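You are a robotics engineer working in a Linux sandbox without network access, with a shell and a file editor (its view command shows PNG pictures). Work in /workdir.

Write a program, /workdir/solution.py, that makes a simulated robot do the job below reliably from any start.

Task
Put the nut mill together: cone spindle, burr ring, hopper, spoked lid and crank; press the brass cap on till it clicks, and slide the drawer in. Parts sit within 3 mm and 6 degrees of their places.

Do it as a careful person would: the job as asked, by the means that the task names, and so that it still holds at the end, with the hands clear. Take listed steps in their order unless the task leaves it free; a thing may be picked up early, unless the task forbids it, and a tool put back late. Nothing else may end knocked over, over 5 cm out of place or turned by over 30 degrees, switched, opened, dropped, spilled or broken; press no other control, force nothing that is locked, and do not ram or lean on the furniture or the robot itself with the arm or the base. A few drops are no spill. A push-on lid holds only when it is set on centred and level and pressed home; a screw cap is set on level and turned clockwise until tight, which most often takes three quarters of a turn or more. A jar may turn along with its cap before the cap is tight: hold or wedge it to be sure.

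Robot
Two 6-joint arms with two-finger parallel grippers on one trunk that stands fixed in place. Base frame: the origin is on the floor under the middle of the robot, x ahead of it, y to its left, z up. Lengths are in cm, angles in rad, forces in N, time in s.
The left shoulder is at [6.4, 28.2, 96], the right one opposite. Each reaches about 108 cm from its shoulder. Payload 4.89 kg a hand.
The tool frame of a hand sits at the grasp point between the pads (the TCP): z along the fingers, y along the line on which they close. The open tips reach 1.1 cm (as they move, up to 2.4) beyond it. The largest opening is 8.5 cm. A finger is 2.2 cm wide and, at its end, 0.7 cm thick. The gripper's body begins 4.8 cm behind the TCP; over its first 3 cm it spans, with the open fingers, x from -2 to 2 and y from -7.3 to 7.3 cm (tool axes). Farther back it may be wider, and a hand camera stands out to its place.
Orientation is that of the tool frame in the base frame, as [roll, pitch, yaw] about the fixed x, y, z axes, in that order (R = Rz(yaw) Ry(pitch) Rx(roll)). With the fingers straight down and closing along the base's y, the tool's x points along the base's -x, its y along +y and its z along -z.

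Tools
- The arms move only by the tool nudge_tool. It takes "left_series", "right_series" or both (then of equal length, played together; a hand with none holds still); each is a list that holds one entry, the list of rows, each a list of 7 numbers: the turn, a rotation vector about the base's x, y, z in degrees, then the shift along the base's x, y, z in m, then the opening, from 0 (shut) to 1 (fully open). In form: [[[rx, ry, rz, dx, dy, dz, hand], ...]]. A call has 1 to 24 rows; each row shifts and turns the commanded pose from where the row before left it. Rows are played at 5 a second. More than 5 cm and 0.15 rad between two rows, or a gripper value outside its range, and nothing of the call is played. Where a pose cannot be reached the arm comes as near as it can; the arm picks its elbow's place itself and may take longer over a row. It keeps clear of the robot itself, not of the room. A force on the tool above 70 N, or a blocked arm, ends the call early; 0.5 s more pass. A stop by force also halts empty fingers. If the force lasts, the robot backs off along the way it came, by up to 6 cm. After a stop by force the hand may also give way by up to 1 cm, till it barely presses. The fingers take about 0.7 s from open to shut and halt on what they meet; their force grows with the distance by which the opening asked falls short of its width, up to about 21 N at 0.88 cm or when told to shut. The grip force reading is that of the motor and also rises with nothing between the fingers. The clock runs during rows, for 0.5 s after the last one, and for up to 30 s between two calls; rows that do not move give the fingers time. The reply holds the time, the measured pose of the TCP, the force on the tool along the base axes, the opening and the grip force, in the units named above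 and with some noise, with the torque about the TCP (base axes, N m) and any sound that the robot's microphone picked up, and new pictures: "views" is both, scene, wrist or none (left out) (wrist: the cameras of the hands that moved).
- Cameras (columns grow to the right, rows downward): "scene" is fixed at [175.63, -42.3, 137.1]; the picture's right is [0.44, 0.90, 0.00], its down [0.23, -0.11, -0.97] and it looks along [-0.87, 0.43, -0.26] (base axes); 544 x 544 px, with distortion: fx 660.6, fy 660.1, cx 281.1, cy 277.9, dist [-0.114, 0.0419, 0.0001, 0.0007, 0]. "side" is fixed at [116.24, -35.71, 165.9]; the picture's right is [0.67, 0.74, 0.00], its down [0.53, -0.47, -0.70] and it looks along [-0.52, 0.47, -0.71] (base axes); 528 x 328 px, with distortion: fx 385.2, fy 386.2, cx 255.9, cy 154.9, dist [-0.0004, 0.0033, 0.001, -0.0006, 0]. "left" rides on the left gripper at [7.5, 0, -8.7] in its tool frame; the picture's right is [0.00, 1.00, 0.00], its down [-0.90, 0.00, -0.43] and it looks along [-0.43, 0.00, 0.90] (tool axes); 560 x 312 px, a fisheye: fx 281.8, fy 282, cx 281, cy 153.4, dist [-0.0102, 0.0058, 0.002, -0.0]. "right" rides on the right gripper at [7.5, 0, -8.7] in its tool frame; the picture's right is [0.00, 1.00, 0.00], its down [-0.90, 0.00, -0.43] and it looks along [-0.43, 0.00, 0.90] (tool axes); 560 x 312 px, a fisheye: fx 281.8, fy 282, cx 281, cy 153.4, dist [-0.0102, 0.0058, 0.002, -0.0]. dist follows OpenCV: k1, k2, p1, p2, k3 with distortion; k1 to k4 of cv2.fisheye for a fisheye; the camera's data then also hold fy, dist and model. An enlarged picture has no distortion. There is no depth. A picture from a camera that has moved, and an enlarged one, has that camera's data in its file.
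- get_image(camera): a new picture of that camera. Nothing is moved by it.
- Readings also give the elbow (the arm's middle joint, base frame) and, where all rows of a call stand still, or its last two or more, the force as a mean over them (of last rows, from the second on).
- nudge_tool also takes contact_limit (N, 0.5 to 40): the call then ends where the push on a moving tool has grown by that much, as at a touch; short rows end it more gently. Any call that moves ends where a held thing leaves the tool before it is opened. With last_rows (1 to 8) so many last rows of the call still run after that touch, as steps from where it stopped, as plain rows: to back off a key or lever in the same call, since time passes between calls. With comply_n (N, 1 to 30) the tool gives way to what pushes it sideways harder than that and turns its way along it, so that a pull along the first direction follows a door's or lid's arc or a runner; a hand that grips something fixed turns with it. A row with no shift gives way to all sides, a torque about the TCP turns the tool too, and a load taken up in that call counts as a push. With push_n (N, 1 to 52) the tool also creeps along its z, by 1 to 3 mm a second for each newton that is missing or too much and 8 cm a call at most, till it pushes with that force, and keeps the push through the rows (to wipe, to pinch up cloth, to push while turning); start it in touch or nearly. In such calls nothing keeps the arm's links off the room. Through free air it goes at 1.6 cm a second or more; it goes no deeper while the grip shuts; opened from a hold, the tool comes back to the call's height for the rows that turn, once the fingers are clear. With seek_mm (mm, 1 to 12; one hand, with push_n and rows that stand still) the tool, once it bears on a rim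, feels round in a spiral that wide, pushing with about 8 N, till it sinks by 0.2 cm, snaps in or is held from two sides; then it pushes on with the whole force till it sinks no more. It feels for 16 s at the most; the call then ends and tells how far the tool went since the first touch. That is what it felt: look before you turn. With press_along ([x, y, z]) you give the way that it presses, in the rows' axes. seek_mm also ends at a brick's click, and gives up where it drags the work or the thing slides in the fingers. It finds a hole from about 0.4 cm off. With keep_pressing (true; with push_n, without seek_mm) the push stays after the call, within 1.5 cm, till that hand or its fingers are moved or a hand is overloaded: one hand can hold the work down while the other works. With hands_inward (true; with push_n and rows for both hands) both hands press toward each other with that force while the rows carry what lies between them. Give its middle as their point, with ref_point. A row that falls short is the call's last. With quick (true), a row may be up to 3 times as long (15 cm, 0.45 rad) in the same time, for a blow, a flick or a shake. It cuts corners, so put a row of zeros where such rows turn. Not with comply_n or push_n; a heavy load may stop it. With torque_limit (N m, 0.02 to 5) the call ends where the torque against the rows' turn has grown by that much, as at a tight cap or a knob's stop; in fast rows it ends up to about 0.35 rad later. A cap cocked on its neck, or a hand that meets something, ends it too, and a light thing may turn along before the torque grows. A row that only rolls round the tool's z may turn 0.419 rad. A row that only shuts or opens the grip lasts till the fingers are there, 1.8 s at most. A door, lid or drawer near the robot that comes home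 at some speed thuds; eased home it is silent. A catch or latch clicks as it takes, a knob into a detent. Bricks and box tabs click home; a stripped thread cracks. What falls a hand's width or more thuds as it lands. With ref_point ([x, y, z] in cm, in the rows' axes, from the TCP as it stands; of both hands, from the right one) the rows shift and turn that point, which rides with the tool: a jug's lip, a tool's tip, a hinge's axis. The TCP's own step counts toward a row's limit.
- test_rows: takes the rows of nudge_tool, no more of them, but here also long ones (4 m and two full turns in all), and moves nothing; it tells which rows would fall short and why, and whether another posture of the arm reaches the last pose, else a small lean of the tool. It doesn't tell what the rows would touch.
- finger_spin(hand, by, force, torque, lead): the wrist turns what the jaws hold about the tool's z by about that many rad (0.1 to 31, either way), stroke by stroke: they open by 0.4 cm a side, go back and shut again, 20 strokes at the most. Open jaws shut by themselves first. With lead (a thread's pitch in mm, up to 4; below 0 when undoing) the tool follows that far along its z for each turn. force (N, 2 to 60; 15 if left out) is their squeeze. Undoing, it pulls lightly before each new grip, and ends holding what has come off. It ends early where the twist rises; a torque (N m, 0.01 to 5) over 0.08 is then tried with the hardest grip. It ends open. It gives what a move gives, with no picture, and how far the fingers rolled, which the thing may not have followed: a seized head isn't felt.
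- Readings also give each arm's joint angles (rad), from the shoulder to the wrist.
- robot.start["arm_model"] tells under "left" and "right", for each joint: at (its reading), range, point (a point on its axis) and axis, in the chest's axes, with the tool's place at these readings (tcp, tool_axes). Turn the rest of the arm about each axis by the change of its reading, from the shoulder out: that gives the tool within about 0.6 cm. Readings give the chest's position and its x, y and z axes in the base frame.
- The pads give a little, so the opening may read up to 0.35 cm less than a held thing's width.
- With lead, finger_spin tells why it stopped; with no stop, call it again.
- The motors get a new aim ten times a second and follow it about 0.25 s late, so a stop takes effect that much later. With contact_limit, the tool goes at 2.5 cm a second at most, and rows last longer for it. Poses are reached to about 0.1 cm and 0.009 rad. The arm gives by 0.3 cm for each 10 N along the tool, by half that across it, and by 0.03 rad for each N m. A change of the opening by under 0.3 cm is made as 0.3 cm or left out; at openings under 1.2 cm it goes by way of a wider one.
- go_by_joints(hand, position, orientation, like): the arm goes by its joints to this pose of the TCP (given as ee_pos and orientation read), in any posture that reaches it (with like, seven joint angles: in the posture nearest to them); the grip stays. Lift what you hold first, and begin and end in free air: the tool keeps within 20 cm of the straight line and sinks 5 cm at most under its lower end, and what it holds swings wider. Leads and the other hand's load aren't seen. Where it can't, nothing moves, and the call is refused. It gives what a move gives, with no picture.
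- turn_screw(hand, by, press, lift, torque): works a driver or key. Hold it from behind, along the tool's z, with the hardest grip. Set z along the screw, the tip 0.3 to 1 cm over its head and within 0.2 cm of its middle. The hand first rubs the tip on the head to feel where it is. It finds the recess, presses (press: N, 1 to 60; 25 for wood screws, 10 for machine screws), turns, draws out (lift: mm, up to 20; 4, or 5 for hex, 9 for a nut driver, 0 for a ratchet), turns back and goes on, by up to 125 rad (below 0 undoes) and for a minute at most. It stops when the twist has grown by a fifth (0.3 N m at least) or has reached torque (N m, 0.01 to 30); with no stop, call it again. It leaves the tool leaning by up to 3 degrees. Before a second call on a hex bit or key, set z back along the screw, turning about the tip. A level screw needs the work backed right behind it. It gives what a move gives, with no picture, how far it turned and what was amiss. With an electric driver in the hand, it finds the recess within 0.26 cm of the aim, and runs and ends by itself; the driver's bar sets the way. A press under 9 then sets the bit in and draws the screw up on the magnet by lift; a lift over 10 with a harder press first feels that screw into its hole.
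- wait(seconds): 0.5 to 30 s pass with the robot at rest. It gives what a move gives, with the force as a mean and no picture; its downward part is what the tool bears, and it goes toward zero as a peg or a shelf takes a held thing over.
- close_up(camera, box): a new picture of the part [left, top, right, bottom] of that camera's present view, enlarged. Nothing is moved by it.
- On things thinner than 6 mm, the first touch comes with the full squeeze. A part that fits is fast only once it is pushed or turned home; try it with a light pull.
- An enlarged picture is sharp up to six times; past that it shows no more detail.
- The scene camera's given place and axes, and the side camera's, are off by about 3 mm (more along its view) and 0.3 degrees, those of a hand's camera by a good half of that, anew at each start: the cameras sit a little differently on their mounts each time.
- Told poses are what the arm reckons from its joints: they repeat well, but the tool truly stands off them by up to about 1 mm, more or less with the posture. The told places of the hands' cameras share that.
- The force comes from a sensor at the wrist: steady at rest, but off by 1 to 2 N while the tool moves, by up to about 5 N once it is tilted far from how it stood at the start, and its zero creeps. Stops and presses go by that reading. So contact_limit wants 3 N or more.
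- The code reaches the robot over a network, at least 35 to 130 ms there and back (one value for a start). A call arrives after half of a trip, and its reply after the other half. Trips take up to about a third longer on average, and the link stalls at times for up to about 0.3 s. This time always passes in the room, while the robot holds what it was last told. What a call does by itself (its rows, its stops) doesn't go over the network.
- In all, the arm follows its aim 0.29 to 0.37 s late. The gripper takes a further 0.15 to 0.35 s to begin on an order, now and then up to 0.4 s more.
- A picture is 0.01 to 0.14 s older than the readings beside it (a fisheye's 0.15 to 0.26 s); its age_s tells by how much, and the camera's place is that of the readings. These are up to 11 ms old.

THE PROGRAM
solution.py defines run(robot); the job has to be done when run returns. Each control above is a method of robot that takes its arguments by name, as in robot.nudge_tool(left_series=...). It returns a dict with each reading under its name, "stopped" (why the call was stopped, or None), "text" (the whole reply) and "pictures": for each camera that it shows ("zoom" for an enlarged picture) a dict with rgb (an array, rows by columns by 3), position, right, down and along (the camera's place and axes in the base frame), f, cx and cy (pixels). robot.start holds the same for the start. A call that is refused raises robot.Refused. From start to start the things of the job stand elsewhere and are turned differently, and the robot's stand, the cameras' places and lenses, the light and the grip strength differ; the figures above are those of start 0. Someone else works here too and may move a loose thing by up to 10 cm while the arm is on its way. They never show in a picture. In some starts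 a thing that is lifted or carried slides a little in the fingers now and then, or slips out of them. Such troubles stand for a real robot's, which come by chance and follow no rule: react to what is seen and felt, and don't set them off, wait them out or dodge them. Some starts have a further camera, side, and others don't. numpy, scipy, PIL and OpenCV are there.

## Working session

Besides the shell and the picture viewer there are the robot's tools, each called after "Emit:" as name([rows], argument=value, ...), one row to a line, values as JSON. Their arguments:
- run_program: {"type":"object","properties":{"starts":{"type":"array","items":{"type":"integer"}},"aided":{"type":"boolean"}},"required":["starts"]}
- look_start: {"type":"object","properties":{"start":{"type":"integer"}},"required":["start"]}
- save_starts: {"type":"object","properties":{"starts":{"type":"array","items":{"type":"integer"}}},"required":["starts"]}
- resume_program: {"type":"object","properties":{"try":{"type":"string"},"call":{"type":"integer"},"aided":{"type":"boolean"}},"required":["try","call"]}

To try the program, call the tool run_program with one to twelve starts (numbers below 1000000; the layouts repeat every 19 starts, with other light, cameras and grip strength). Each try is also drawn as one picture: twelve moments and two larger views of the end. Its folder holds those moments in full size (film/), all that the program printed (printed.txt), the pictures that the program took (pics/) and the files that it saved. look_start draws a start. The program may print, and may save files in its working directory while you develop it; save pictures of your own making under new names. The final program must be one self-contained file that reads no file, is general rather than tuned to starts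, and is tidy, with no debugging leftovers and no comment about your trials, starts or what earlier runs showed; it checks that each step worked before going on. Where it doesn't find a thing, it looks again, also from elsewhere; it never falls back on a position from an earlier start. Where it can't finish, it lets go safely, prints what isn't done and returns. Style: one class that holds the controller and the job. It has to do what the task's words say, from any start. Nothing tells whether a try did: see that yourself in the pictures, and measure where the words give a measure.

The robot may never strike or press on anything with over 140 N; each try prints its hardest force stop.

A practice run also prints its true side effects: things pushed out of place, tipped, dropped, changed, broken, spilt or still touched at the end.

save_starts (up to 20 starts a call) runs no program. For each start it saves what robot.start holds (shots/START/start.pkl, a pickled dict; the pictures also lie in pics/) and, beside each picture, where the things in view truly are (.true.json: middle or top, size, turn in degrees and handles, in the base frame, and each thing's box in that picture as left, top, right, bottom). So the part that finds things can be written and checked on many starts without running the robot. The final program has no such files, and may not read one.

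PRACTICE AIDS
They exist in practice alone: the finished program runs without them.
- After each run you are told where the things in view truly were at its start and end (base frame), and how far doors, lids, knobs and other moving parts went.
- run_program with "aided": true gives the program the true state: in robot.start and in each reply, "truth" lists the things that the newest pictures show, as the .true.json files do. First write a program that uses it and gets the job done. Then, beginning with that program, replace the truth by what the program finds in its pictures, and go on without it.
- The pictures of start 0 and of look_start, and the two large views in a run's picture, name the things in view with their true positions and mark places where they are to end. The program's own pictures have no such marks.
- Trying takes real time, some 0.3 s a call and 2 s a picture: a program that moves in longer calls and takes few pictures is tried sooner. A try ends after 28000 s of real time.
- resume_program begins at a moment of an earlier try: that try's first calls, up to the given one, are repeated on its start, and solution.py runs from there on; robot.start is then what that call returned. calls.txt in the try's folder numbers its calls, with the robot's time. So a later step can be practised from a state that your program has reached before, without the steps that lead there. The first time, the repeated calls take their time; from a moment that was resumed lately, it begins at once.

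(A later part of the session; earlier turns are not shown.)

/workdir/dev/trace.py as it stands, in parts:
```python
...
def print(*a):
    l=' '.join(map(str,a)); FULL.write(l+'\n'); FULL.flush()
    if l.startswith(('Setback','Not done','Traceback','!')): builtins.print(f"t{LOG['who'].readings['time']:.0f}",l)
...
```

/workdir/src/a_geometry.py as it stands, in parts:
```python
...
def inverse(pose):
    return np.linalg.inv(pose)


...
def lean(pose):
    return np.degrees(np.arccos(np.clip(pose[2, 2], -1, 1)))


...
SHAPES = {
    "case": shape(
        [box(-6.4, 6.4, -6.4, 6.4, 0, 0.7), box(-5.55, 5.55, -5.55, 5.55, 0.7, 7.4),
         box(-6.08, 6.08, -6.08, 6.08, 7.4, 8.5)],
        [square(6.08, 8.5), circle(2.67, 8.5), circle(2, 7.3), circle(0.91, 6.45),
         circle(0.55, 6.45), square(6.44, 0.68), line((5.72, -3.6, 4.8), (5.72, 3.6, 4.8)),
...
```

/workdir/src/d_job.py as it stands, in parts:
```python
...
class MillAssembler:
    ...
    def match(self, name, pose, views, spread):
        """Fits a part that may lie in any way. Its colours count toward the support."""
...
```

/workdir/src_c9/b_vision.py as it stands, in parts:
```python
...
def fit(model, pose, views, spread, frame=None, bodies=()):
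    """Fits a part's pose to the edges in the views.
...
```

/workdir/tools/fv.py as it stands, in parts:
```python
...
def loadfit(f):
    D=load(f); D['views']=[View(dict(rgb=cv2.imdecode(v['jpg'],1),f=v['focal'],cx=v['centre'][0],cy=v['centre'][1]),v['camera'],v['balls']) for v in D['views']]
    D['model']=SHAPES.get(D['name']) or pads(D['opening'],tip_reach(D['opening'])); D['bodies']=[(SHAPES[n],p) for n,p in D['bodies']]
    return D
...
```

```bash
cd /workdir; cat src/a_geometry.py; cat tools/ed.py; cat tools/fv.py
```

```text
"""Puts the nut mill together. Lengths are in cm, angles in degrees, forces in N.

The hand cameras find every part by matching a model of its edges. A part is measured again in
the fingers, next to its seat and by the same camera, so that the camera's own errors cancel.
"""
from collections import namedtuple
from contextlib import contextmanager
from functools import lru_cache
from itertools import product

import cv2
import numpy as np
from scipy.sparse.csgraph import connected_components, dijkstra
from scipy.spatial import cKDTree
from scipy.spatial.transform import Rotation

COUNTER = 90.0
UP = np.array([0.0, 0.0, 1.0])
SIDE = {"left": 1, "right": -1}


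# ---------------------------------------------------------------- poses (4 x 4 matrices)

def shift(x=0.0, y=0.0, z=0.0):
    pose = np.eye(4)
    pose[:3, 3] = x, y, z
    return pose


def turn(x=0.0, y=0.0, z=0.0):
    """The pose for a rotation vector."""
    pose = np.eye(4)
    pose[:3, :3] = Rotation.from_rotvec([x, y, z], degrees=True).as_matrix()
    return pose


def turn_between(start, end):
    return Rotation.from_matrix(end[:3, :3] @ start[:3, :3].T).as_rotvec(degrees=True)


def inverse(pose):
    return np.linalg.inv(pose)


def apply(pose, points):
    return np.asarray(points, float) @ pose[:3, :3].T + pose[:3, 3]


def wrap(angle, period=360.0):
    return (angle + period / 2) % period - period / 2


def bearing(vector):
    return np.degrees(np.arctan2(vector[1], vector[0]))


def lean(pose):
    return np.degrees(np.arccos(np.clip(pose[2, 2], -1, 1)))


def upright(pose):
    return shift(*pose[:3, 3]) @ turn(z=bearing(pose[:3, 0]))


def compass(radius, step):
    """Level offsets of that length, one every `step` degrees."""
    angles = np.radians(np.arange(0, 360, step))
    return radius * np.c_[np.cos(angles), np.sin(angles), 0 * angles]


def unit(vectors):
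    return vectors / (np.linalg.norm(vectors, axis=-1, keepdims=True) + 1e-12)


# ---------------------------------------------------------------- models of the parts

Box = namedtuple("Box", "low high")
Lathe = namedtuple("Lathe", "profile frame")
Shape = namedtuple("Shape", "solids cuts edges flanks paint bounds skin")

# Colours as log(green / red), log(blue / green).
WALNUT, BEECH, BRASS = (-0.29, -0.23), (-0.19, -0.29), (-0.23, -0.68)
GREEN, STEEL = (0.13, -0.26), (-0.04, -0.06)


def box(x0, x1, y0, y1, z0, z1):
    return Box(np.array([x0, y0, z0]), np.array([x1, y1, z1]))


def lathe(*profile, frame=np.eye(4)):
    """A body of revolution about the frame's z, from its outline of (radius, height) pairs."""
    return Lathe(np.array(profile, float), frame)


def rod(radius, z0, z1, frame=np.eye(4)):
    return lathe((0, z0), (radius, z0), (radius, z1), (0, z1), frame=frame)


def circle(radius, z, frame=np.eye(4)):
    """Edge samples are rows of a point and its tangent."""
    angle = np.linspace(0, 2 * np.pi, int(16 + 10 * radius), endpoint=False)
    cos, sin, zero = np.cos(angle), np.sin(angle), np.zeros_like(angle)
    points = apply(frame, np.c_[radius * cos, radius * sin, zero + z])
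    return np.c_[points, np.c_[-sin, cos, zero] @ frame[:3, :3].T]


def line(start, end):
    start, end = np.array(start, float), np.array(end, float)
    count = int(4 + 1.2 * np.linalg.norm(end - start))
    steps = (np.arange(count)[:, None] + 1.0) / (count + 1)
    return np.c_[start + steps * (end - start), np.tile(unit(end - start), (count, 1))]


def mirrored(edges):
    return np.vstack([edges, edges * [1, -1, 1, 1, -1, 1]])


def chain(z, *corners):
    """Level edges through the corners, and their mirror image in y."""
    return mirrored(np.vstack([line((*a, z), (*b, z)) for a, b in zip(corners, corners[1:])]))


def around(edges, step):
    """The edges, repeated every `step` degrees about z."""
    return np.vstack([(edges.reshape(-1, 3) @ turn(z=a)[:3, :3].T).reshape(-1, 6)
                      for a in range(0, 360, step)])


def square(half, z):
    return around(line((half, -half, z), (half, half, z)), 90)


def bounds_of(solids):
    corners = []
    for solid in solids:
        if isinstance(solid, Box):
            corners += [solid.low, solid.high]
        else:
            r, (z0, z1) = solid.profile[:, 0].max(), np.sort(solid.profile[:, 1])[[0, -1]]
            corners += list(apply(solid.frame, [(-r, -r, z0), (r, r, z1)]))
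    return Box(np.min(corners, axis=0), np.max(corners, axis=0))


def skin_of(solids):
    """Points about 1.5 cm apart on the edges of the solids."""
    points = []
    for solid in solids:
        if isinstance(solid, Box):
            ticks = [np.linspace(a, b, int((b - a) / 1.5) + 2) for a, b in zip(*solid)]
            grid = np.stack(np.meshgrid(*ticks), axis=-1).reshape(-1, 3)
            points += list(grid[((grid == solid.low) | (grid == solid.high)).sum(axis=1) >= 2])
        else:
            points += [p for r, z in solid.profile if r for p in circle(r, z, solid.frame)[::3, :3]]
    return np.array(points)[np.unique(np.round(points), axis=0, return_index=True)[1]]


def shape(solids, edges, paint=(), flanks=(), cuts=()):
    """flanks: lathes whose outline shows as an edge. paint: (edge samples, colour) pairs."""
    spots = np.array([(*sample[:3], *colour) for where, colour in paint for sample in where])
    return Shape(solids, cuts, np.vstack(edges), flanks, spots, bounds_of(solids), skin_of(solids))


def pads(opening, tip):
    """The fingers' pale side faces, as the hand's camera sees them."""
    inner, outer, back = opening / 2 + 0.11, opening / 2 + 0.74, tip - 3.65
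    edges = [line((1.1, y, tip - 0.4), (1.1, y, back)) for y in (inner, outer)]
    edges += [line((x, inner, z), (x, outer, z)) for x, z in ((1.1, back), (0.98, tip))]
    return shape([box(-1, 1, inner, outer, back, tip - 0.2)], [mirrored(np.vstack(edges))])


LUG = (0.375, 2.55), (0.375, 3.29), (-0.375, 3.29), (-0.375, 2.55)
PEAR = (0.7, 0.41), (0.78, 1.45), (1.3, 2.25), (1.3, 3.35), (0.78, 4.0)
CRANK_KNOB = shift(x=8.0)
DRAWER_KNOB = shift(6.17, 0, 2.2) @ turn(y=90)

# Each origin is under the part's axis or middle. The case's slot and the drawer's knob face +x.
SHAPES = {
    "case": shape(
        [box(-6.4, 6.4, -6.4, 6.4, 0, 0.7), box(-5.55, 5.55, -5.55, 5.55, 0.7, 7.4),
         box(-6.08, 6.08, -6.08, 6.08, 7.4, 8.5)],
        [square(6.08, 8.5), circle(2.67, 8.5), circle(2, 7.3), circle(0.91, 6.45),
         circle(0.55, 6.45), square(6.44, 0.68), line((5.72, -3.6, 4.8), (5.72, 3.6, 4.8)),
         line((5.9, -2.97, 5.85), (5.9, 2.97, 5.85)), mirrored(line((5.9, 2.97, 5.85), (5.9, 2.97, 7.2))),
         chain(8.5, (0.48, 2.6), (0.48, 3.41), (-0.48, 3.41), (-0.48, 2.6))],
        [(square(4.5, 8.5), WALNUT), (line((5.55, -2.8, 5.8), (5.55, 2.8, 5.8)), BRASS),
         (line((-5.55, -2.8, 5.8), (-5.55, 2.8, 5.8)), WALNUT)],
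        cuts=[rod(2.67, 7.3, 20), rod(2, 6.45, 20), box(-0.48, 0.48, -3.41, 3.41, 7.3, 20),
              box(-4.6, 20, -3.75, 3.75, 0.7, 4.82)]),
    "block": shape(
        [box(-3.18, 3.18, -3.18, 3.18, 0, 1.8)], [square(3.18, 1.8)], [(square(2.6, 1.8), BEECH)]),
    "spindle": shape(
        [rod(0.39, 0, 1.3), lathe((0, 1.3), (1.75, 1.3), (1.75, 1.42), (0.7, 4.6), (0, 4.6)),
         rod(0.6, 4.6, 10.95), box(-0.39, 0.39, -0.39, 0.39, 10.95, 12.4),
         lathe((0, 12.4), (0.35, 12.4), (0.35, 13.13), (0.25, 13.25), (0, 13.25))],
        [circle(1.75, 1.42), circle(0.7, 4.6), circle(0.6, 10.95), square(0.39, 12.4),
         circle(0.35, 13.13), circle(0.25, 13.25)],
        [(circle(1.25, 3), STEEL), (circle(0.55, 8)[::3], STEEL)],
        flanks=[lathe((1.75, 1.42), (0.7, 4.6)), lathe((0.6, 4.6), (0.6, 10.95)),
                lathe((0.35, 12.4), (0.35, 13.13))]),
    "ring": shape(
        [lathe((1.8, 0), (2.58, 0), (2.58, 2.28), (2.46, 2.4), (2.1, 2.4), (1.5, 0.9)),
         box(-0.37, 0.37, 2, 3.29, 0, 1.06), box(-0.37, 0.37, -3.29, -2, 0, 1.06)],
        [circle(2.585, 2.28), circle(2.1, 2.4), circle(2.58, 0), circle(1.85, 0),
         chain(1.06, *LUG), chain(0, *LUG)],
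        [(circle(2.3, 2.4), STEEL), (circle(2.53, 1.5), STEEL), (circle(2.2, 0), STEEL)],
        flanks=[lathe((2.58, 0), (2.58, 2.28))]),
    "hopper": shape(
        [lathe((2.66, 0), (3.03, 0), (3.03, 1.15), (4.95, 4.28), (4.95, 5.5), (4.68, 5.5),
               (4.6, 5.4), (4.6, 4.3), (2.66, 1.2))],
        [circle(4.955, 5.5), circle(4.68, 5.5), circle(2.66, 1.2), circle(2.66, 0.13),
         circle(4.95, 4.28), circle(4.6, 4.3), circle(3.03, 0)],
        [(circle(3.7, 3), GREEN), (circle(4.8, 5.5), GREEN), (circle(4, 2.7), GREEN)],
        flanks=[lathe((3.03, 1.15), (4.95, 4.28))]),
    "lid": shape(
        [lathe((4, 0), (4.35, 0), (4.52, 0.3), (4.52, 0.75), (5, 0.75), (5, 1.1), (4, 1.1)),
         lathe((0.65, 0), (1.3, 0), (1.3, 2.6), (0.84, 2.6), (0.65, 2.42)),
         *(rod(0.45, 1.2, 4.1, turn(z=a) @ shift(z=0.42) @ turn(y=90)) for a in (0, 120, 240))],
        [circle(5, 1.1), circle(5, 0.75), circle(4, 1.1), circle(4, 0), circle(1.3, 2.6),
         circle(0.84, 2.6), circle(0.65, 2.42), circle(0.65, 0),
         around(chain(0.85, (1.3, 0.41), (4, 0.41)), 120)],
        [(circle(4.5, 1.1), STEEL), (circle(4.2, 0), STEEL)],
        flanks=[lathe((1.3, 1.1), (1.3, 2.6))]),
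    "crank": shape(
        [rod(1.21, 0, 1.42), box(0, 8.9, -0.7, 0.7, 0.03, 0.41),
         lathe((0, 0.41), *PEAR, (0, 4), frame=CRANK_KNOB)],
        [circle(1.21, 1.42), circle(1.21, 0.05), square(0.44, 1.42),
         chain(0.41, (1, 0.7), (7, 0.7)), chain(0.03, (1, 0.7), (8.9, 0.7), (8.9, 0))],
        [(circle(0.6, 4, CRANK_KNOB), WALNUT), (circle(1.25, 2.8, CRANK_KNOB), WALNUT),
         (line((1.5, 0, 0.41), (6, 0, 0.41)), STEEL), (circle(1.16, 0.8)[::2], STEEL)],
        flanks=[lathe((1.21, 0), (1.21, 1.42)), lathe(*PEAR, (0, 4.01), frame=CRANK_KNOB)],
        cuts=[box(-0.44, 0.44, -0.44, 0.44, -1, 2)]),
    "cap": shape(
        [lathe((0.36, 0), (1.05, 0), (1.05, 1.42), (0.6, 1.82), (0, 1.82), (0, 1), (0.36, 1))],
        [circle(1.05, 1.42), circle(0.6, 1.82), circle(1.05, 0.03), circle(0.5, 0)],
        [(circle(0.85, 1.6), BRASS), (circle(1, 0.7), BRASS), (circle(0.8, 0), BRASS)],
        flanks=[lathe((1.05, 0), (1.05, 1.42))]),
    "drawer": shape(
        [box(-4.62, 5.22, -3.6, 3.6, 0, 3.5), box(5.22, 6.17, -4.6, 4.6, 0, 4.4),
         rod(0.4, 0, 0.8, DRAWER_KNOB), rod(0.9, 0.8, 2.2, DRAWER_KNOB)],
        [chain(3.5, (-4.62, 0), (-4.62, 3.6), (5.22, 3.6)),
         chain(3.5, (-4.15, 0), (-4.15, 3.12), (4.69, 3.12), (4.69, 0)),
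         chain(4.4, (5.22, 0), (5.22, 4.6), (6.17, 4.6), (6.17, 0)),
         chain(0.05, (-4.62, 0), (-4.62, 3.6), (5.22, 3.6)), chain(0.1, (6.17, 0), (6.17, 4.6))],
        [(chain(3.5, (-4.4, 0), (-4.4, 3.4), (4.9, 3.4)), BEECH),
         (line((5.7, -4, 4.4), (5.7, 4, 4.4)), WALNUT), (line((7.1, 0, 3.1), (8, 0, 3.1)), BRASS)],
        flanks=[lathe((0.9, 0.9), (0.9, 1.9), frame=DRAWER_KNOB)],
        cuts=[box(-4.15, 4.69, -3.12, 3.12, 0.47, 20)]),
}


def solid_distance(solid, points):
    """Signed distance from a box or a lathe, below zero inside."""
    if isinstance(solid, Box):
        over = [np.maximum(low - at, at - high) for at, low, high in zip(points.T, *solid)]
        outside = np.sqrt(sum(np.maximum(part, 0) ** 2 for part in over))
        return outside + np.minimum(np.maximum.reduce(over), 0)
    local = apply(inverse(solid.frame), points)
    r, z = np.hypot(local[:, 0], local[:, 1]), local[:, 2]
    least, inside = np.full(len(r), np.inf), np.zeros(len(r), bool)
    for (r0, z0), (r1, z1) in zip(solid.profile, np.roll(solid.profile, -1, axis=0)):
        if r0 or r1:
            dr, dz = r1 - r0, z1 - z0
            t = np.clip(((r - r0) * dr + (z - z0) * dz) / (dr * dr + dz * dz), 0, 1)
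            least = np.minimum(least, np.hypot(r - r0 - t * dr, z - z0 - t * dz))
            if dz:
                inside ^= ((z0 > z) != (z1 > z)) & (r < r0 + (z - z0) * dr / dz)
    return np.where(inside, -least, least)


def middle_of(model):
    return np.mean(model.bounds, axis=0)


def radius_of(model):
    low, high = model.bounds
    return (high - low).max() / 2


def laid(model, turned):
    """The pose of a part that is turned so and rests on the ground with its middle over the origin."""
    x, y, _ = apply(turned, middle_of(model))
    return shift(-x, -y, -apply(turned, model.skin)[:, 2].min()) @ turned


def distance(model, pose, points, within=0.0):
    """Signed distance from a part; farther off than `within`, that from the box around it."""
    local = apply(inverse(pose), np.reshape(points, (-1, 3)))
    result = solid_distance(model.bounds, local)
    near = result <= within
    if near.any():
        exact = np.min([solid_distance(solid, local[near]) for solid in model.solids], axis=0)
        for cut in model.cuts:
            exact = np.maximum(exact, -solid_distance(cut, local[near]))
        result[near] = exact
    return result.reshape(np.shape(points)[:-1])


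def outline(flank, eye):
    """The lines and arcs along which a lathe turns away from the eye."""
    x, y, z = apply(inverse(flank.frame), eye)
    edges, limits = [], []
    for (r0, z0), (r1, z1) in zip(flank.profile, flank.profile[1:]):
        limits.append((r0 + (r1 - r0) * (z - z0) / (z1 - z0)) / (np.hypot(x, y) + 1e-9))
        if abs(limits[-1]) < 0.6:
            for angle in np.arctan2(y, x) + np.arccos(limits[-1]) * np.array([1, -1]):
                ends = [(r * np.cos(angle), r * np.sin(angle), h) for r, h in ((r0, z0), (r1, z1))]
                edges.append(line(*apply(flank.frame, ends)))
    for (r, h), below, above in zip(flank.profile[1:], limits, limits[1:]):
        facing = circle(r, h)[:, :2] @ (x, y) / (r * np.hypot(x, y) + 1e-9)
        edges.append(circle(r, h, flank.frame)[(above < facing) & (facing < below)])
    return edges


def unhidden(points, eye, bodies, balls=()):
    """Which points the eye sees past the (model, pose) bodies and the (x, y, z, radius) balls."""
    rays = unit(eye - points)
    steps = np.r_[0.12, 0.2, np.arange(0.3, 20, 0.2)]
    probes = points[:, None] + rays[:, None] * steps[:, None]
    beyond = steps > np.linalg.norm(eye - points, axis=1)[:, None]
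    seen = np.ones(len(points), bool)
    for model, pose in bodies:
        seen[seen] = ((distance(model, pose, probes[seen]) > -0.02) | beyond[seen]).all(axis=1)
    if len(balls):
        to_ball = balls[None, :, :3] - points[:, None]
        along = np.maximum((to_ball * rays[:, None]).sum(axis=2), 0)
        miss = np.linalg.norm(to_ball - along[..., None] * rays[:, None], axis=2)
        seen &= (miss > balls[:, 3]).all(axis=1)
    return seen


def seen_edges(model, pose, eye, bodies=(), balls=()):
    """The edge samples, in the part's frame, that can be seen from the eye."""
    local_eye = apply(inverse(pose), eye)
    edges = np.vstack([model.edges] + [e for f in model.flanks for e in outline(f, local_eye)])
    return edges[unhidden(apply(pose, edges[:, :3]), eye, [(model, pose), *bodies], balls)]


def sub(path, old, new):
    s=open(path).read(); assert s.count(old)==1,(path,s.count(old),old[:60]); open(path,'w').write(s.replace(old,new))
def cut(path, start, end, new):
    s=open(path).read(); assert s.count(start)==1,(path,s.count(start),start); i=s.index(start); j=s.index(end,i) if end else len(s); open(path,'w').write(s[:i]+new+s[j:])
A,B,C,D=['/workdir/src/%s.py'%n for n in ('a_geometry','b_vision','c_arm','d_job')]
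# usage: fv.py rundir out cols n1 n2 ...   overlays of saved fits (green: result)
exec(open('/workdir/tools/lib.py').read())
def loadfit(f):
    D=load(f); D['views']=[View(dict(rgb=cv2.imdecode(v['jpg'],1),f=v['focal'],cx=v['centre'][0],cy=v['centre'][1]),v['camera'],v['balls']) for v in D['views']]
    D['model']=SHAPES.get(D['name']) or pads(D['opening'],tip_reach(D['opening'])); D['bodies']=[(SHAPES[n],p) for n,p in D['bodies']]
    return D
if __name__=='__main__' and len(sys.argv)>3:
    ims=[]
    for n in sys.argv[4:]:
        D=loadfit(n if n.endswith('pkl') else f'{sys.argv[1]}/fit{int(n):03d}.pkl')
        for v in D['views']:
            im=overlay(v,[(D['model'],D['out'])],bodies=D['bodies']); cv2.putText(im,f"{n[-22:]} {D['name']} {D['support']:.2f}",(4,16),0,.55,(0,0,255),2); ims.append(im)
    tile(ims,int(sys.argv[3]),sys.argv[2])
```

```bash
cd /workdir; cat src/b_vision.py | sed -n 1,200p; ls runs | tail -30; grep -h "drawer" runs/033_*/log.txt | grep fit | head -80
```

```text
# ---------------------------------------------------------------- measuring a part in pictures

# light: log of the colours. edges: per pixel, the edge's strength (0 to 1) times the cosine and
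# sine of twice its normal's angle. faint: the slope of an edge that is half lost in the grain.
Features = namedtuple("Features", "light edges faint")
Fit = namedtuple("Fit", "pose support")


class View:
    """A picture, its camera's pose (x right, y down, z ahead) and the hand's balls before it."""

    def __init__(self, picture, camera, balls):
        self.rgb, self.focal = picture["rgb"], picture["f"]
        self.camera, self.centre = camera, np.array([picture["cx"], picture["cy"]])
        self.balls = balls[apply(inverse(camera), balls[:, :3])[:, 2] > balls[:, 3]]


def by_support(found):
    """A key that sorts the best fit first."""
    return -found.support


def nearest(views, pose):
    return sorted(views, key=lambda view: np.linalg.norm((view.camera - pose)[:3, 3]))[:5]


@lru_cache(maxsize=5)
def features(view):
    light = cv2.GaussianBlur(np.log(view.rgb.astype(np.float32) + 20), (0, 0), 1.1)
    gx, gy = (cv2.Sobel(light, cv2.CV_32F, *order, scale=1 / 8) for order in ((1, 0), (0, 1)))
    doubled = np.dstack([(gx * gx - gy * gy).mean(axis=2), (2 * gx * gy).mean(axis=2)])
    power = np.linalg.norm(doubled, axis=2, keepdims=True)
    faint = max(2.5 * np.sqrt(np.median(power)), 0.006)
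    return Features(light, np.float32(doubled / (power + faint ** 2)), faint)


def project(view, points):
    local = apply(inverse(view.camera), points)
    return view.centre + view.focal * local[..., :2] / np.maximum(local[..., 2:], 0.1)


def in_frame(view, pixels):
    return ((pixels > 4) & (pixels < np.array(view.rgb.shape[1::-1]) - 5)).all(axis=-1)


def sample(image, pixels, border=cv2.BORDER_CONSTANT):
    image, pixels = np.asarray(image, np.float32), np.asarray(pixels, np.float32)
    return cv2.remap(image, pixels, None, cv2.INTER_LINEAR, borderMode=border)


def chroma(light):
    return np.diff(light, axis=-1)


def colour_likeness(found, wanted):
    return np.exp(-((found - wanted) ** 2).sum(axis=-1) / (2 * 0.16 ** 2))


def moved(frame, change):
    """The motion for a shift and a turn along the frame's axes."""
    return frame @ shift(*change[:3]) @ turn(*change[3:]) @ inverse(frame)


def sight(view, edges, pose, frame):
    """Pixels and normals of edge samples, and how far each way of moving shifts them across."""
    points, tangents = apply(pose, edges[:, :3]), edges[:, 3:] @ pose[:3, :3].T
    pixels = project(view, points)
    normals = unit(project(view, points + 0.01 * tangents) - pixels) @ [[0, 1], [-1, 0]]
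    slopes = [((project(view, apply(moved(frame, 0.01 * way), points)) - pixels) * normals).sum(1)
              for way in np.eye(6)]
    return pixels, normals, np.transpose(slopes) / 0.01


def samples_in_view(model, pose, view, bodies):
    edges = seen_edges(model, pose, view.camera[:3, 3], bodies, view.balls)
    points = apply(pose, edges[:, :3])
    end_on = np.abs((unit(points - view.camera[:3, 3]) * (edges[:, 3:] @ pose[:3, :3].T)).sum(1))
    return edges[in_frame(view, project(view, points)) & (end_on < 0.97)]


def best_on_grid(pose, frame, reach, view, edges):
    """Tries a grid of changes up to `reach`. Returns the best one and the reach left after it."""
    _, normals, slopes = sight(view, edges, pose, frame)
    rate = np.percentile(np.abs(slopes), 95, axis=0) + 1e-6
    step = 2.0
    while np.prod(2 * np.round(rate * reach / step) + 1) > 9000:
        step *= 1.1
    counts = np.round(rate * reach / step).astype(int)
    axes = [np.arange(-n, n + 1) * step / r for n, r in zip(counts, rate)]
    changes = np.stack(np.meshgrid(*axes), axis=-1).reshape(-1, 6)
    turns = Rotation.from_rotvec(changes[:, 3:], degrees=True).as_matrix().transpose(0, 2, 1)
    local = inverse(frame) @ pose
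    points = apply(local, edges[:, :3]) @ turns + changes[:, None, :3]
    pixels = project(view, apply(frame, points))
    ahead = project(view, apply(frame, points + 0.01 * edges[:, 3:] @ local[:3, :3].T @ turns))
    tx, ty = np.moveaxis(unit(ahead - pixels), -1, 0)
    field = sample(cv2.GaussianBlur(features(view).edges, (0, 0), 0.45 * step), pixels)
    score = (field[..., 0] * (ty * ty - tx * tx) - field[..., 1] * 2 * tx * ty).mean(axis=1)
    score *= 1 - 0.1 * ((changes / (reach + 1e-6)) ** 2).sum(axis=1)
    return changes[score.argmax()], np.minimum(reach, 1.3 * step / rate)


def nearest_edges(view, pixels, normals, window):
    """For each sample, the offset of the likeliest edge along its normal, and its weight."""
    light, _, faint = features(view)
    across = np.arange(-int(2.5 * window) - 2, int(2.5 * window) + 3)
    tangents = normals @ [[0, 1], [-1, 0]]
    middle = pixels[:, None] + normals[:, None] * across[:, None]
    profile = np.mean([sample(light, middle + tangents[:, None] * t, cv2.BORDER_REPLICATE)
                       for t in (-2, 0, 2)], axis=0)
    slope = np.sqrt((np.gradient(profile, axis=1) ** 2).mean(axis=2))
    before, here, after = slope[:, :-2], slope[:, 1:-1], slope[:, 2:]
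    offsets = across[1:-1] + 0.5 * (after - before) / np.maximum(2 * here - before - after, 1e-6)
    weights = (here >= before) & (here > after)
    weights = weights * here ** 2 / (here ** 2 + faint ** 2)
    weights *= np.exp(-0.5 * (offsets / window) ** 2)
    pick = np.arange(len(pixels)), (weights * here ** 0.3).argmax(axis=1)
    return np.clip(offsets[pick], across[0], across[-1]), weights[pick]


def refine(model, pose, views, spread, frame, bodies, change):
    """Draws the model onto the nearest edges, beginning with that change of its pose."""
    for slack in (3, 3, 2, 2, 1.4, 1.4, 1, 1, 1):
        now, about = moved(frame, change) @ pose, shift(*(frame[:3, :3] @ change[:3])) @ frame
        if slack in (3, 1.4):
            seen = [(view, samples_in_view(model, now, view, bodies)) for view in views]
            seen = [(view, edges) for view, edges in seen if len(edges) >= 12]
        if not seen:
            return Fit(pose, 0.0)
        normal, wish, found = np.diag(spread ** -2), -change / spread ** 2, []
        for view, edges in seen:
            pixels, normals, slopes = sight(view, edges, now, about)
            per_cm = np.median(np.linalg.norm(slopes[:, :3], axis=1))
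            window = max(1.3, 0.025 * per_cm)
            offsets, weights = nearest_edges(view, pixels, normals, slack * window)
            found.append(weights)
            weighted = slopes.T * weights * min(1, 60 / len(edges)) / window ** 2
            normal, wish = normal + weighted @ slopes, wish + weighted @ offsets
        change = change + np.linalg.solve(normal, wish)
    return Fit(moved(frame, change) @ pose, float(np.minimum(np.concatenate(found) / 0.6, 1).mean()))


def fit(model, pose, views, spread, frame=None, bodies=()):
    """Fits a part's pose to the edges in the views.

    spread: how far off the given pose may well be along and about the axes of `frame`, which is
    the part's own if left out. bodies: what else may hide it. The support is the share of the
    model's edges that is found in the pictures. A pose far off has to have clearly more of it.
    """
    frame = pose if frame is None else frame
    spread = np.array(spread, float) + 1e-4
    change, reach = np.zeros(6), 2.5 * spread
    near = refine(model, pose, views, spread, frame, bodies, change)
    for _ in range(2):
        now = moved(frame, change) @ pose
        edges = samples_in_view(model, now, views[0], bodies)
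        if len(edges) < 12:
            return near
        step, reach = best_on_grid(now, shift(*(frame[:3, :3] @ change[:3])) @ frame, reach,
                                   views[0], edges[::1 + len(edges) // 150])
        change += step
    far = refine(model, pose, views, spread, frame, bodies, change)
    return far if far.support > near.support + 0.03 else near


def paint_likeness(model, pose, views, bodies=()):
    """How well the part's colours agree with the views, from 0 to 1; None if none is seen."""
    points, found = apply(pose, model.paint[:, :3]), []
    for view in views:
        pixels = project(view, points)
        seen = in_frame(view, pixels)
        seen &= unhidden(points, view.camera[:3, 3], [(model, pose), *bodies], view.balls)
        colours = chroma(sample(features(view).light, pixels[None])[0])
        found += list(colour_likeness(colours, model.paint[:, 3:])[seen])
    return float(np.mean(found)) if found else None


# ---------------------------------------------------------------- finding things on the counter

CELL = 0.2
AREA = Box(np.array([36.0, -48.0]), np.array([114.0, 66.0]))
CELLS = tuple(np.round((AREA.high - AREA.low) / CELL).astype(int))
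Layer = namedtuple("Layer", "edges colours counts")


def flatten(view, bodies):
    """A view from above at half its size, ready to be fused: its edges with their angles in the
    base frame, its colours, and where neither the hand nor one of the bodies is in the way."""
    light, edges, _ = features(view)
    free = np.ones(light.shape[:2], np.float32)
    depths = apply(inverse(view.camera), view.balls[:, :3])[:, 2]
    for pixel, radius, depth in zip(project(view, view.balls[:, :3]), view.balls[:, 3], depths):
        cv2.circle(free, pixel.astype(int), int(1.15 * view.focal * radius / depth + 4), 0, -1)
    for model, pose in bodies:
        corners = np.stack(np.meshgrid(*zip(*model.bounds)), axis=-1).reshape(-1, 3)
        hull = cv2.convexHull(project(view, apply(pose, corners)).astype(np.int32))
        cv2.fillConvexPoly(free, hull, 0)
    angle = 2 * np.radians(bearing(view.camera[:3, 0]))
    to_base = np.float32([[np.cos(angle), np.sin(angle)], [np.sin(angle), -np.cos(angle)]])
    edges = cv2.GaussianBlur(edges, (0, 0), 0.7) @ to_base
029_start109
029_start114
029_start115
029_start116
029_start117
030_start101
030_start105
030_start118
030_start119
030_start120
030_start121
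030_start122
030_start123
030_start124
031_start0
031_start103
031_start105
031_start116
031_start123
031_start124
032_start105
033_start105
033_start125
033_start126
033_start127
033_start128
033_start129
033_start130
033_start131
033_start132
   fit112 drawer sup 0.98 [59.56 29.56 89.95] yaw 167.8 lean 0.0 d [-0.04  0.01 -0.05] r [-0.   -0.    0.01]
   fit113 drawer sup 0.96 [59.55 29.57 89.95] yaw 167.8 lean 0.0 d [-0.02  0.01  0.  ] r [-0.   -0.    0.06]
   fit114 drawer sup 0.97 [59.62 29.64 92.92] yaw 167.8 lean 0.7 d [ 0.06  0.06 -0.01] r [-0.18 -0.69 -0.  ]
   fit115 drawer sup 0.96 [54.3  16.8  94.21] yaw 160.6 lean 0.6 d [0. 0. 0.] r [-0.02  0.19  0.09]
   fit117 drawer sup 0.75 [61.98 14.16 91.06] yaw 160.6 lean 0.1 d [-0.23  0.06 -0.12] r [-0. -0. -0.]
   fit118 drawer sup 0.77 [61.9  14.18 90.96] yaw 160.6 lean 0.1 d [-0.08  0.03 -0.1 ] r [-0.   -0.   -0.04]
   fit120 drawer sup 0.73 [66.57 12.6  91.  ] yaw 160.8 lean 0.0 d [ 0.05 -0.02 -0.02] r [-0.   -0.    0.06]
   fit115 drawer sup 1.00 [61.67 12.73 89.97] yaw -171.1 lean 0.0 d [ 0.01 -0.04 -0.03] r [ 0.   -0.    0.05]
   fit116 drawer sup 0.96 [61.68 12.73 90.01] yaw -171.2 lean 0.0 d [0.01 0.01 0.04] r [ 0.   -0.   -0.04]
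   fit117 drawer sup 0.96 [61.69 12.69 92.97] yaw -171.2 lean 0.3 d [ 0.04 -0.04  0.02] r [ 0.05 -0.29 -0.06]
   fit118 drawer sup 0.94 [62.25 10.54 94.1 ] yaw 82.6 lean 0.4 d [-0.01 -0.01 -0.02] r [-0.31 -0.16  0.13]
   fit119 drawer sup 0.95 [62.25 10.54 94.1 ] yaw 82.6 lean 0.4 d [-0.01 -0.01  0.68] r [-0.37 -0.11  0.12]
   fit120 drawer sup 0.52 [62.27 10.67 92.5 ] yaw 82.1 lean 3.3 d [ 0.02  0.12 -0.12] r [ 3.01 -0.45 -0.36]
   fit121 drawer sup 0.95 [62.25 10.53 94.11] yaw 82.6 lean 0.6 d [ 0.06  0.46 -0.13] r [ 9.3  -1.41  0.2 ]
   fit122 drawer sup 0.95 [62.25 10.55 94.1 ] yaw 82.6 lean 0.4 d [-0.08 -0.54  0.61] r [-9.98  1.14  0.05]
   fit123 drawer sup 0.53 [62.14  9.62 94.64] yaw 82.1 lean 19.3 d [ 0.01 -0.05 -0.1 ] r [ 0.45 -0.05 -0.31]
   fit124 drawer sup 0.51 [62.42 11.61 93.31] yaw 82.6 lean 18.4 d [ 0.01 -0.06  0.05] r [-1.79  0.14 -0.04]
   fit125 drawer sup 0.51 [62.09  9.58 94.54] yaw 82.3 lean 19.8 d [-0.    0.21 -0.76] r [10.03 -0.49 -0.38]
   fit126 drawer sup 0.50 [62.48 12.06 93.34] yaw 82.7 lean 25.8 d [-0.01 -0.24  0.2 ] r [-4.4  0.5 -0. ]
   fit128 drawer sup 0.53 [61.51  4.45 91.16] yaw 82.1 lean 0.2 d [ 0.02  0.49 -0.06] r [-0.   -0.   -0.05]
   fit129 drawer sup 0.55 [61.48  4.4  91.18] yaw 81.9 lean 0.2 d [-0.12  0.39 -0.04] r [-0.   -0.    0.16]
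   fit130 drawer sup 0.53 [61.49  4.48 91.06] yaw 81.7 lean 0.2 d [ 0.01  0.08 -0.12] r [-0.   -0.   -0.29]
   fit131 drawer sup 0.64 [61.49  4.43 90.97] yaw 81.5 lean 0.2 d [ 0.03  0.04 -0.08] r [-0.  -0.  -0.5]
   fit132 drawer sup 0.63 [61.5   4.46 90.91] yaw 81.6 lean 0.2 d [ 0.01  0.03 -0.06] r [-0.   -0.    0.11]
   fit134 drawer sup 0.73 [60.53 -2.33 90.97] yaw 82.3 lean 0.0 d [-0.   -0.01 -0.01] r [-0.    0.    0.04]
   fit109 drawer sup 0.97 [66.22 26.04 89.97] yaw -91.3 lean 0.0 d [ 0.07  0.28 -0.03] r [ 0.   -0.    0.03]
   fit110 drawer sup 0.91 [66.25 26.05 89.97] yaw -91.3 lean 0.0 d [0.03 0.01 0.01] r [ 0.    0.   -0.04]
   fit111 drawer sup 0.89 [66.29 26.07 93.  ] yaw -91.1 lean 0.2 d [ 0.03  0.01 -0.02] r [0.13 0.13 0.23]
   fit112 drawer sup 0.67 [65.98 26.39 92.05] yaw -90.6 lean 1.4 d [-0.28  0.34 -0.27] r [-1.26  0.7   0.74]
   fit113 drawer sup 0.54 [66.28 26.15 91.31] yaw -91.2 lean 0.6 d [ 0.02  0.1  -0.2 ] r [-0.45 -0.35  0.12]
   fit114 drawer sup 0.88 [66.29 26.08 93.  ] yaw -91.1 lean 0.4 d [ 0.02 -0.44 -0.2 ] r [-9.59  0.32  0.26]
   fit115 drawer sup 0.89 [66.29 26.07 92.99] yaw -91.1 lean 0.2 d [0.04 0.55 0.68] r [ 9.88 -0.04  0.19]
   fit116 drawer sup 0.67 [66.16 26.28 93.38] yaw -90.7 lean 8.8 d [-0.11 -0.61 -0.38] r [-11.22  -0.36   0.52]
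   fit117 drawer sup 0.58 [66.25 25.55 92.46] yaw -91.0 lean 8.9 d [0.01 0.62 0.44] r [11.11  0.12  0.13]
   fit118 drawer sup 0.42 [66.24 27.2  94.37] yaw -90.9 lean 29.8 d [-0.04  0.05  0.  ] r [-0.16 -0.31  0.39]
   fit119 drawer sup 0.46 [66.22 24.13 91.95] yaw -91.2 lean 28.2 d [-0.   -0.15  0.13] r [ 1.76  0.27 -0.12]
   fit120 drawer sup 0.95 [58.71 -1.71 94.14] yaw -143.7 lean 0.2 d [ 0.02 -0.    0.  ] r [ 0.34 -0.4  -0.02]
   fit121 drawer sup 0.67 [58.87 -1.21 93.19] yaw -143.9 lean 2.1 d [ 0.18  0.5  -0.24] r [ 1.89 -1.49 -0.26]
   fit122 drawer sup 0.64 [58.71 -1.69 92.51] yaw -143.6 lean 0.8 d [ 0.02  0.02 -0.12] r [-0.33  0.32  0.06]
   fit123 drawer sup 0.95 [58.72 -1.69 94.14] yaw -143.7 lean 1.0 d [-0.34 -0.25 -0.18] r [-4.91  7.28  0.01]
   fit124 drawer sup 0.94 [58.71 -1.72 94.14] yaw -143.6 lean 0.1 d [0.45 0.32 0.7 ] r [ 6.2  -8.2  -0.03]
   fit125 drawer sup 0.94 [58.73 -1.68 94.15] yaw -143.6 lean 1.4 d [-0.64 -0.47 -0.73] r [-10.6   14.96   0.06]
   fit126 drawer sup 0.55 [58.28 -2.04 93.59] yaw -143.5 lean 9.0 d [0.51 0.35 0.44] r [ 6.52 -9.32  0.18]
   fit127 drawer sup 0.49 [59.59 -1.06 95.54] yaw -143.5 lean 29.1 d [ 0.   -0.01  0.05] r [-0.49  0.36  0.05]
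   fit128 drawer sup 0.52 [57.91 -2.27 92.72] yaw -143.8 lean 22.1 d [ 0.66  0.5  -0.24] r [ 4.76 -6.66 -0.08]
   fit130 drawer sup 0.70 [65.46  3.37 91.1 ] yaw -144.0 lean 0.3 d [-0.19 -0.16 -0.11] r [ 0.   -0.   -0.39]
   fit131 drawer sup 0.75 [65.4  3.4 91. ] yaw -143.8 lean 0.3 d [-0.06  0.03 -0.09] r [ 0.   -0.    0.18]
   fit133 drawer sup 0.99 [69.25  6.15 90.99] yaw -143.6 lean 0.0 d [ 0.05  0.07 -0.01] r [-0.   0.  -0.1]
   fit120 drawer sup 0.98 [49.93  8.12 89.96] yaw 82.3 lean 0.0 d [-0.01 -0.1  -0.04] r [-0.   -0.   -0.08]
   fit121 drawer sup 0.92 [49.96  8.16 89.96] yaw 82.4 lean 0.0 d [0.04 0.03 0.01] r [-0.    0.    0.07]
   fit122 drawer sup 0.93 [50.05  8.14 92.93] yaw 82.6 lean 0.5 d [0.08 0.   0.04] r [-0.53  0.05  0.25]
   fit123 drawer sup 0.61 [49.96  8.47 92.36] yaw 81.7 lean 2.1 d [-0.    0.34  0.17] r [ 1.97 -0.65 -0.71]
   fit124 drawer sup 0.66 [49.74  7.71 91.95] yaw 82.7 lean 2.4 d [-0.23 -0.43  0.56] r [-2.32  0.42  0.31]
   fit125 drawer sup 0.90 [50.04  8.11 92.92] yaw 82.6 lean 1.5 d [ 0.14  0.46 -0.18] r [ 8.48 -0.95  0.14]
   fit126 drawer sup 0.93 [50.05  8.15 92.93] yaw 82.6 lean 0.2 d [ 0.01 -0.56  0.75] r [-10.07   1.23   0.26]
   fit127 drawer sup 0.63 [49.95  7.92 93.21] yaw 82.6 lean 9.5 d [ 0.1   0.67 -0.48] r [10.39 -1.49  0.21]
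   fit128 drawer sup 0.45 [50.15  9.22 92.07] yaw 82.3 lean 14.9 d [ 0.03 -0.12  0.2 ] r [-5.03  0.89  0.04]
   fit129 drawer sup 0.54 [49.9   7.76 93.59] yaw 82.6 lean 15.2 d [ 0.08  0.8  -0.74] r [14.65 -1.92  0.24]
   fit130 drawer sup 0.50 [50.29 10.08 91.95] yaw 82.7 lean 26.7 d [0.08 0.07 0.27] r [-3.37  0.03  0.15]
   fit131 drawer sup 0.98 [50.27  5.27 94.08] yaw 176.8 lean 0.2 d [-0.01 -0.01  0.  ] r [ 0.12 -0.04  0.04]
   fit133 drawer sup 0.62 [58.78  4.9  91.18] yaw 178.1 lean 0.3 d [-0.25 -0.   -0.08] r [-0.   -0.    1.42]
   fit134 drawer sup 0.76 [58.78  4.88 91.02] yaw 178.1 lean 0.3 d [-0.   -0.02 -0.16] r [-0.   -0.   -0.03]
   fit136 drawer sup 0.76 [63.34  4.62 90.94] yaw 177.2 lean 0.0 d [ 0.13 -0.06 -0.  ] r [ 0.   -0.    0.21]
   fit112 drawer sup 0.99 [68.82 18.47 89.97] yaw -160.0 lean 0.0 d [ 0.1   0.01 -0.03] r [ 0.   -0.    0.16]
   fit113 drawer sup 0.98 [68.77 18.5  89.97] yaw -160.1 lean 0.0 d [-0.05  0.04  0.  ] r [ 0.   -0.   -0.03]
   fit114 drawer sup 0.98 [68.82 18.46 92.97] yaw -160.0 lean 0.7 d [ 0.05 -0.04  0.04] r [ 0.04 -0.71  0.06]
   fit115 drawer sup 0.92 [58.16 -3.16 94.16] yaw 164.5 lean 0.7 d [ 0.   -0.01 -0.02] r [0.03 0.32 0.05]
   fit116 drawer sup 0.92 [58.16 -3.16 94.15] yaw 164.5 lean 0.5 d [ 0.01 -0.01  0.68] r [-0.07  0.07  0.05]
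   fit117 drawer sup 0.73 [58.55 -3.55 93.21] yaw 164.6 lean 1.8 d [ 0.4  -0.4   0.54] r [-0.65 -1.92  0.11]
   fit118 drawer sup 0.91 [58.17 -3.17 94.16] yaw 164.5 lean 0.4 d [-0.44  0.11 -0.21] r [ 2.45  9.38 -0.  ]
   fit119 drawer sup 0.92 [58.15 -3.16 94.16] yaw 164.5 lean 1.0 d [ 0.53 -0.16  0.68] r [-2.54 -9.04  0.04]
   fit120 drawer sup 0.91 [58.18 -3.17 94.16] yaw 164.5 lean 0.6 d [-0.81  0.21 -0.77] r [ 4.99 18.64 -0.02]
   fit121 drawer sup 0.53 [57.05 -2.85 93.36] yaw 164.4 lean 18.7 d [ 0.03 -0.01  0.18] r [-0.05 -1.66 -0.29]
   fit122 drawer sup 0.53 [58.68 -3.31 95.19] yaw 164.7 lean 20.1 d [-0.59  0.15 -0.36] r [2.48 9.32 0.23]
   fit123 drawer sup 0.56 [56.21 -2.71 93.11] yaw 163.9 lean 27.9 d [-0.18 -0.05  0.11] r [-1.61 -2.11 -0.11]
   fit125 drawer sup 0.74 [66.47 -5.34 91.11] yaw 165.9 lean 0.2 d [-0.25  0.12 -0.14] r [-0.   -0.    1.02]
   fit126 drawer sup 0.82 [66.46 -5.27 91.02] yaw 165.8 lean 0.2 d [-0.02  0.07 -0.09] r [-0.   -0.   -0.09]
   fit128 drawer sup 0.68 [70.68 -6.57 91.08] yaw 164.8 lean 0.0 d [ 0.03 -0.1  -0.01] r [ 0.   -0.    0.03]
   fit128 drawer sup 0.95 [61.17 30.96 89.97] yaw -26.7 lean 0.0 d [ 0.03  0.16 -0.03] r [0.   0.   0.23]
   fit129 drawer sup 0.96 [61.17 30.93 89.96] yaw -27.0 lean 0.0 d [ 0.01 -0.03 -0.01] r [ 0.    0.   -0.28]
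```

```bash
cd /workdir; cp -r src src_c10; cat > /tmp/dr.py <<'EOF'
import sys,glob,re
sys.argv=['x']
exec(open('/workdir/tools/fv.py').read().split("if __name__")[0])
for run in sorted(glob.glob('runs/033_*')+glob.glob('runs/030_*')):
    L=[l for l in open(run+'/log.txt') if re.match(r'\s*fit\d+ drawer',l)]
    if not L: continue
    ns=[int(re.match(r'\s*fit(\d+)',l).group(1)) for l in L]
    out=[]
    for n in (ns[0],ns[1],ns[2],ns[-3],ns[-2],ns[-1]):
        try: D=loadfit(f'{run}/fit{n:03d}.pkl')
        except Exception as e: out.append('--'); continue
        sp=np.array(D['spread'],float)
        if n in ns[-3:-1]: sp=np.array((0.3,0.3,0.15,2,2,2))
        F=fit(SHAPES['drawer'],D['pose'],D['views'],sp,D['frame'],D['bodies'])
        d=(inverse(D['out'])@F.pose)[:3,3]
        out.append(f"{D['support']:.2f}>{F.support:.2f} dx{d[0]:+.2f} l{lean(F.pose):.1f}")
    print(run[5:],' | '.join(out))
EOF
timeout 500 python3 -u /tmp/dr.py
```

```text
030_start101 0.97>0.97 dx+0.00 l0.0 | 0.94>0.94 dx+0.00 l0.0 | 0.92>0.92 dx-0.00 l0.0 | 0.61>0.95 dx-0.29 l3.5 | 0.78>0.98 dx-0.32 l2.9 | 0.60>0.60 dx-0.00 l0.0
030_start118 0.97>0.97 dx+0.00 l0.0 | 0.92>0.92 dx+0.00 l0.0 | 0.94>0.94 dx+0.00 l0.8 | 0.70>0.89 dx-0.29 l3.6 | 0.78>0.96 dx-0.30 l2.8 | 0.80>0.80 dx+0.00 l0.0
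030_start119 1.00>1.00 dx+0.00 l0.0 | 0.99>0.99 dx+0.00 l0.0 | 0.99>0.99 dx+0.00 l0.4 | 0.76>0.96 dx-0.27 l2.7 | 0.79>0.98 dx-0.31 l2.9 | 0.60>0.60 dx-0.00 l0.0
030_start120 0.96>0.96 dx+0.00 l0.0 | 0.93>0.93 dx+0.00 l0.0 | 0.93>0.93 dx+0.00 l0.0 | 0.74>0.93 dx-0.28 l3.5 | 0.81>0.97 dx-0.31 l2.7 | 0.58>0.58 dx-0.00 l0.0
030_start121 0.97>0.97 dx+0.00 l0.0 | 0.94>0.94 dx+0.00 l0.0 | 0.89>0.89 dx+0.00 l0.3 | 0.74>0.94 dx-0.24 l2.8 | 0.79>0.98 dx-0.29 l3.1 | 0.92>0.92 dx+0.00 l0.0
030_start122 0.96>0.96 dx+0.00 l0.0 | 0.99>0.99 dx+0.00 l0.0 | 0.99>0.99 dx+0.00 l0.2 | 0.73>0.91 dx-0.28 l3.6 | 0.78>0.94 dx-0.28 l2.5 | 0.81>0.81 dx-0.00 l0.0
030_start123 0.97>0.97 dx-0.00 l0.0 | 0.98>0.98 dx+0.00 l0.0 | 0.98>0.98 dx+0.00 l0.4 | 0.64>0.89 dx-0.33 l3.7 | 0.69>0.95 dx-0.33 l2.5 | 0.80>0.80 dx+0.00 l0.0
030_start124 0.99>0.99 dx-0.00 l0.0 | 0.98>0.98 dx+0.00 l0.0 | 0.92>0.92 dx+0.00 l0.2 | 0.71>0.93 dx-0.34 l3.8 | 0.70>0.94 dx-0.40 l3.7 | 0.81>0.81 dx+0.00 l0.0
033_start105 0.98>0.98 dx+0.00 l0.0 | 0.96>0.96 dx+0.00 l0.0 | 0.97>0.97 dx-0.00 l0.7 | 0.75>0.94 dx-0.28 l3.0 | 0.77>0.93 dx-0.29 l2.9 | 0.73>0.73 dx+0.00 l0.0
033_start125 1.00>1.00 dx+0.00 l0.0 | 0.96>0.96 dx+0.00 l0.0 | 0.96>0.96 dx+0.00 l0.3 | 0.64>0.90 dx-0.37 l4.0 | 0.63>0.74 dx-0.22 l2.0 | 0.73>0.73 dx+0.00 l0.0
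033_start126 0.97>0.97 dx+0.00 l0.0 | 0.91>0.91 dx+0.00 l0.0 | 0.89>0.89 dx-0.00 l0.2 | 0.70>0.90 dx-0.30 l3.4 | 0.75>0.95 dx-0.32 l2.6 | 0.99>0.99 dx+0.00 l0.0
033_start127 0.98>0.98 dx+0.00 l0.0 | 0.92>0.92 dx+0.00 l0.0 | 0.93>0.93 dx+0.00 l0.5 | 0.62>0.94 dx-0.29 l3.6 | 0.76>0.97 dx-0.29 l2.8 | 0.76>0.76 dx+0.00 l0.0
033_start128 0.99>0.99 dx-0.00 l0.0 | 0.98>0.98 dx+0.00 l0.0 | 0.98>0.98 dx+0.00 l0.7 | 0.74>0.95 dx-0.25 l2.7 | 0.82>0.98 dx-0.28 l2.9 | 0.68>0.68 dx+0.00 l0.0
033_start129 0.95>0.95 dx+0.00 l0.0 | 0.96>0.96 dx-0.00 l0.0 | 0.94>0.94 dx+0.00 l0.4 | 0.76>0.88 dx-0.09 l1.0 | 0.82>0.92 dx-0.10 l1.0 | 0.80>0.80 dx-0.00 l0.0
033_start130 1.00>1.00 dx+0.00 l0.0 | 0.99>0.99 dx+0.00 l0.0 | 0.98>0.98 dx+0.00 l0.5 | 0.76>0.94 dx-0.26 l3.2 | 0.78>0.99 dx-0.30 l2.6 | 0.84>0.84 dx+0.00 l0.0
033_start131 0.97>0.97 dx+0.00 l0.0 | 0.94>0.94 dx+0.00 l0.0 | 0.92>0.92 dx+0.00 l0.2 | 0.73>0.89 dx-0.24 l2.7 | 0.80>0.97 dx-0.11 l1.0 | 0.87>0.87 dx-0.00 l0.0
033_start132 0.98>0.98 dx+0.00 l0.0 | 0.91>0.91 dx+0.00 l0.0 | 0.93>0.93 dx+0.00 l0.6 | 0.68>0.90 dx-0.29 l2.9 | 0.74>0.93 dx-0.32 l2.6 | 0.79>0.79 dx+0.00 l0.0
```

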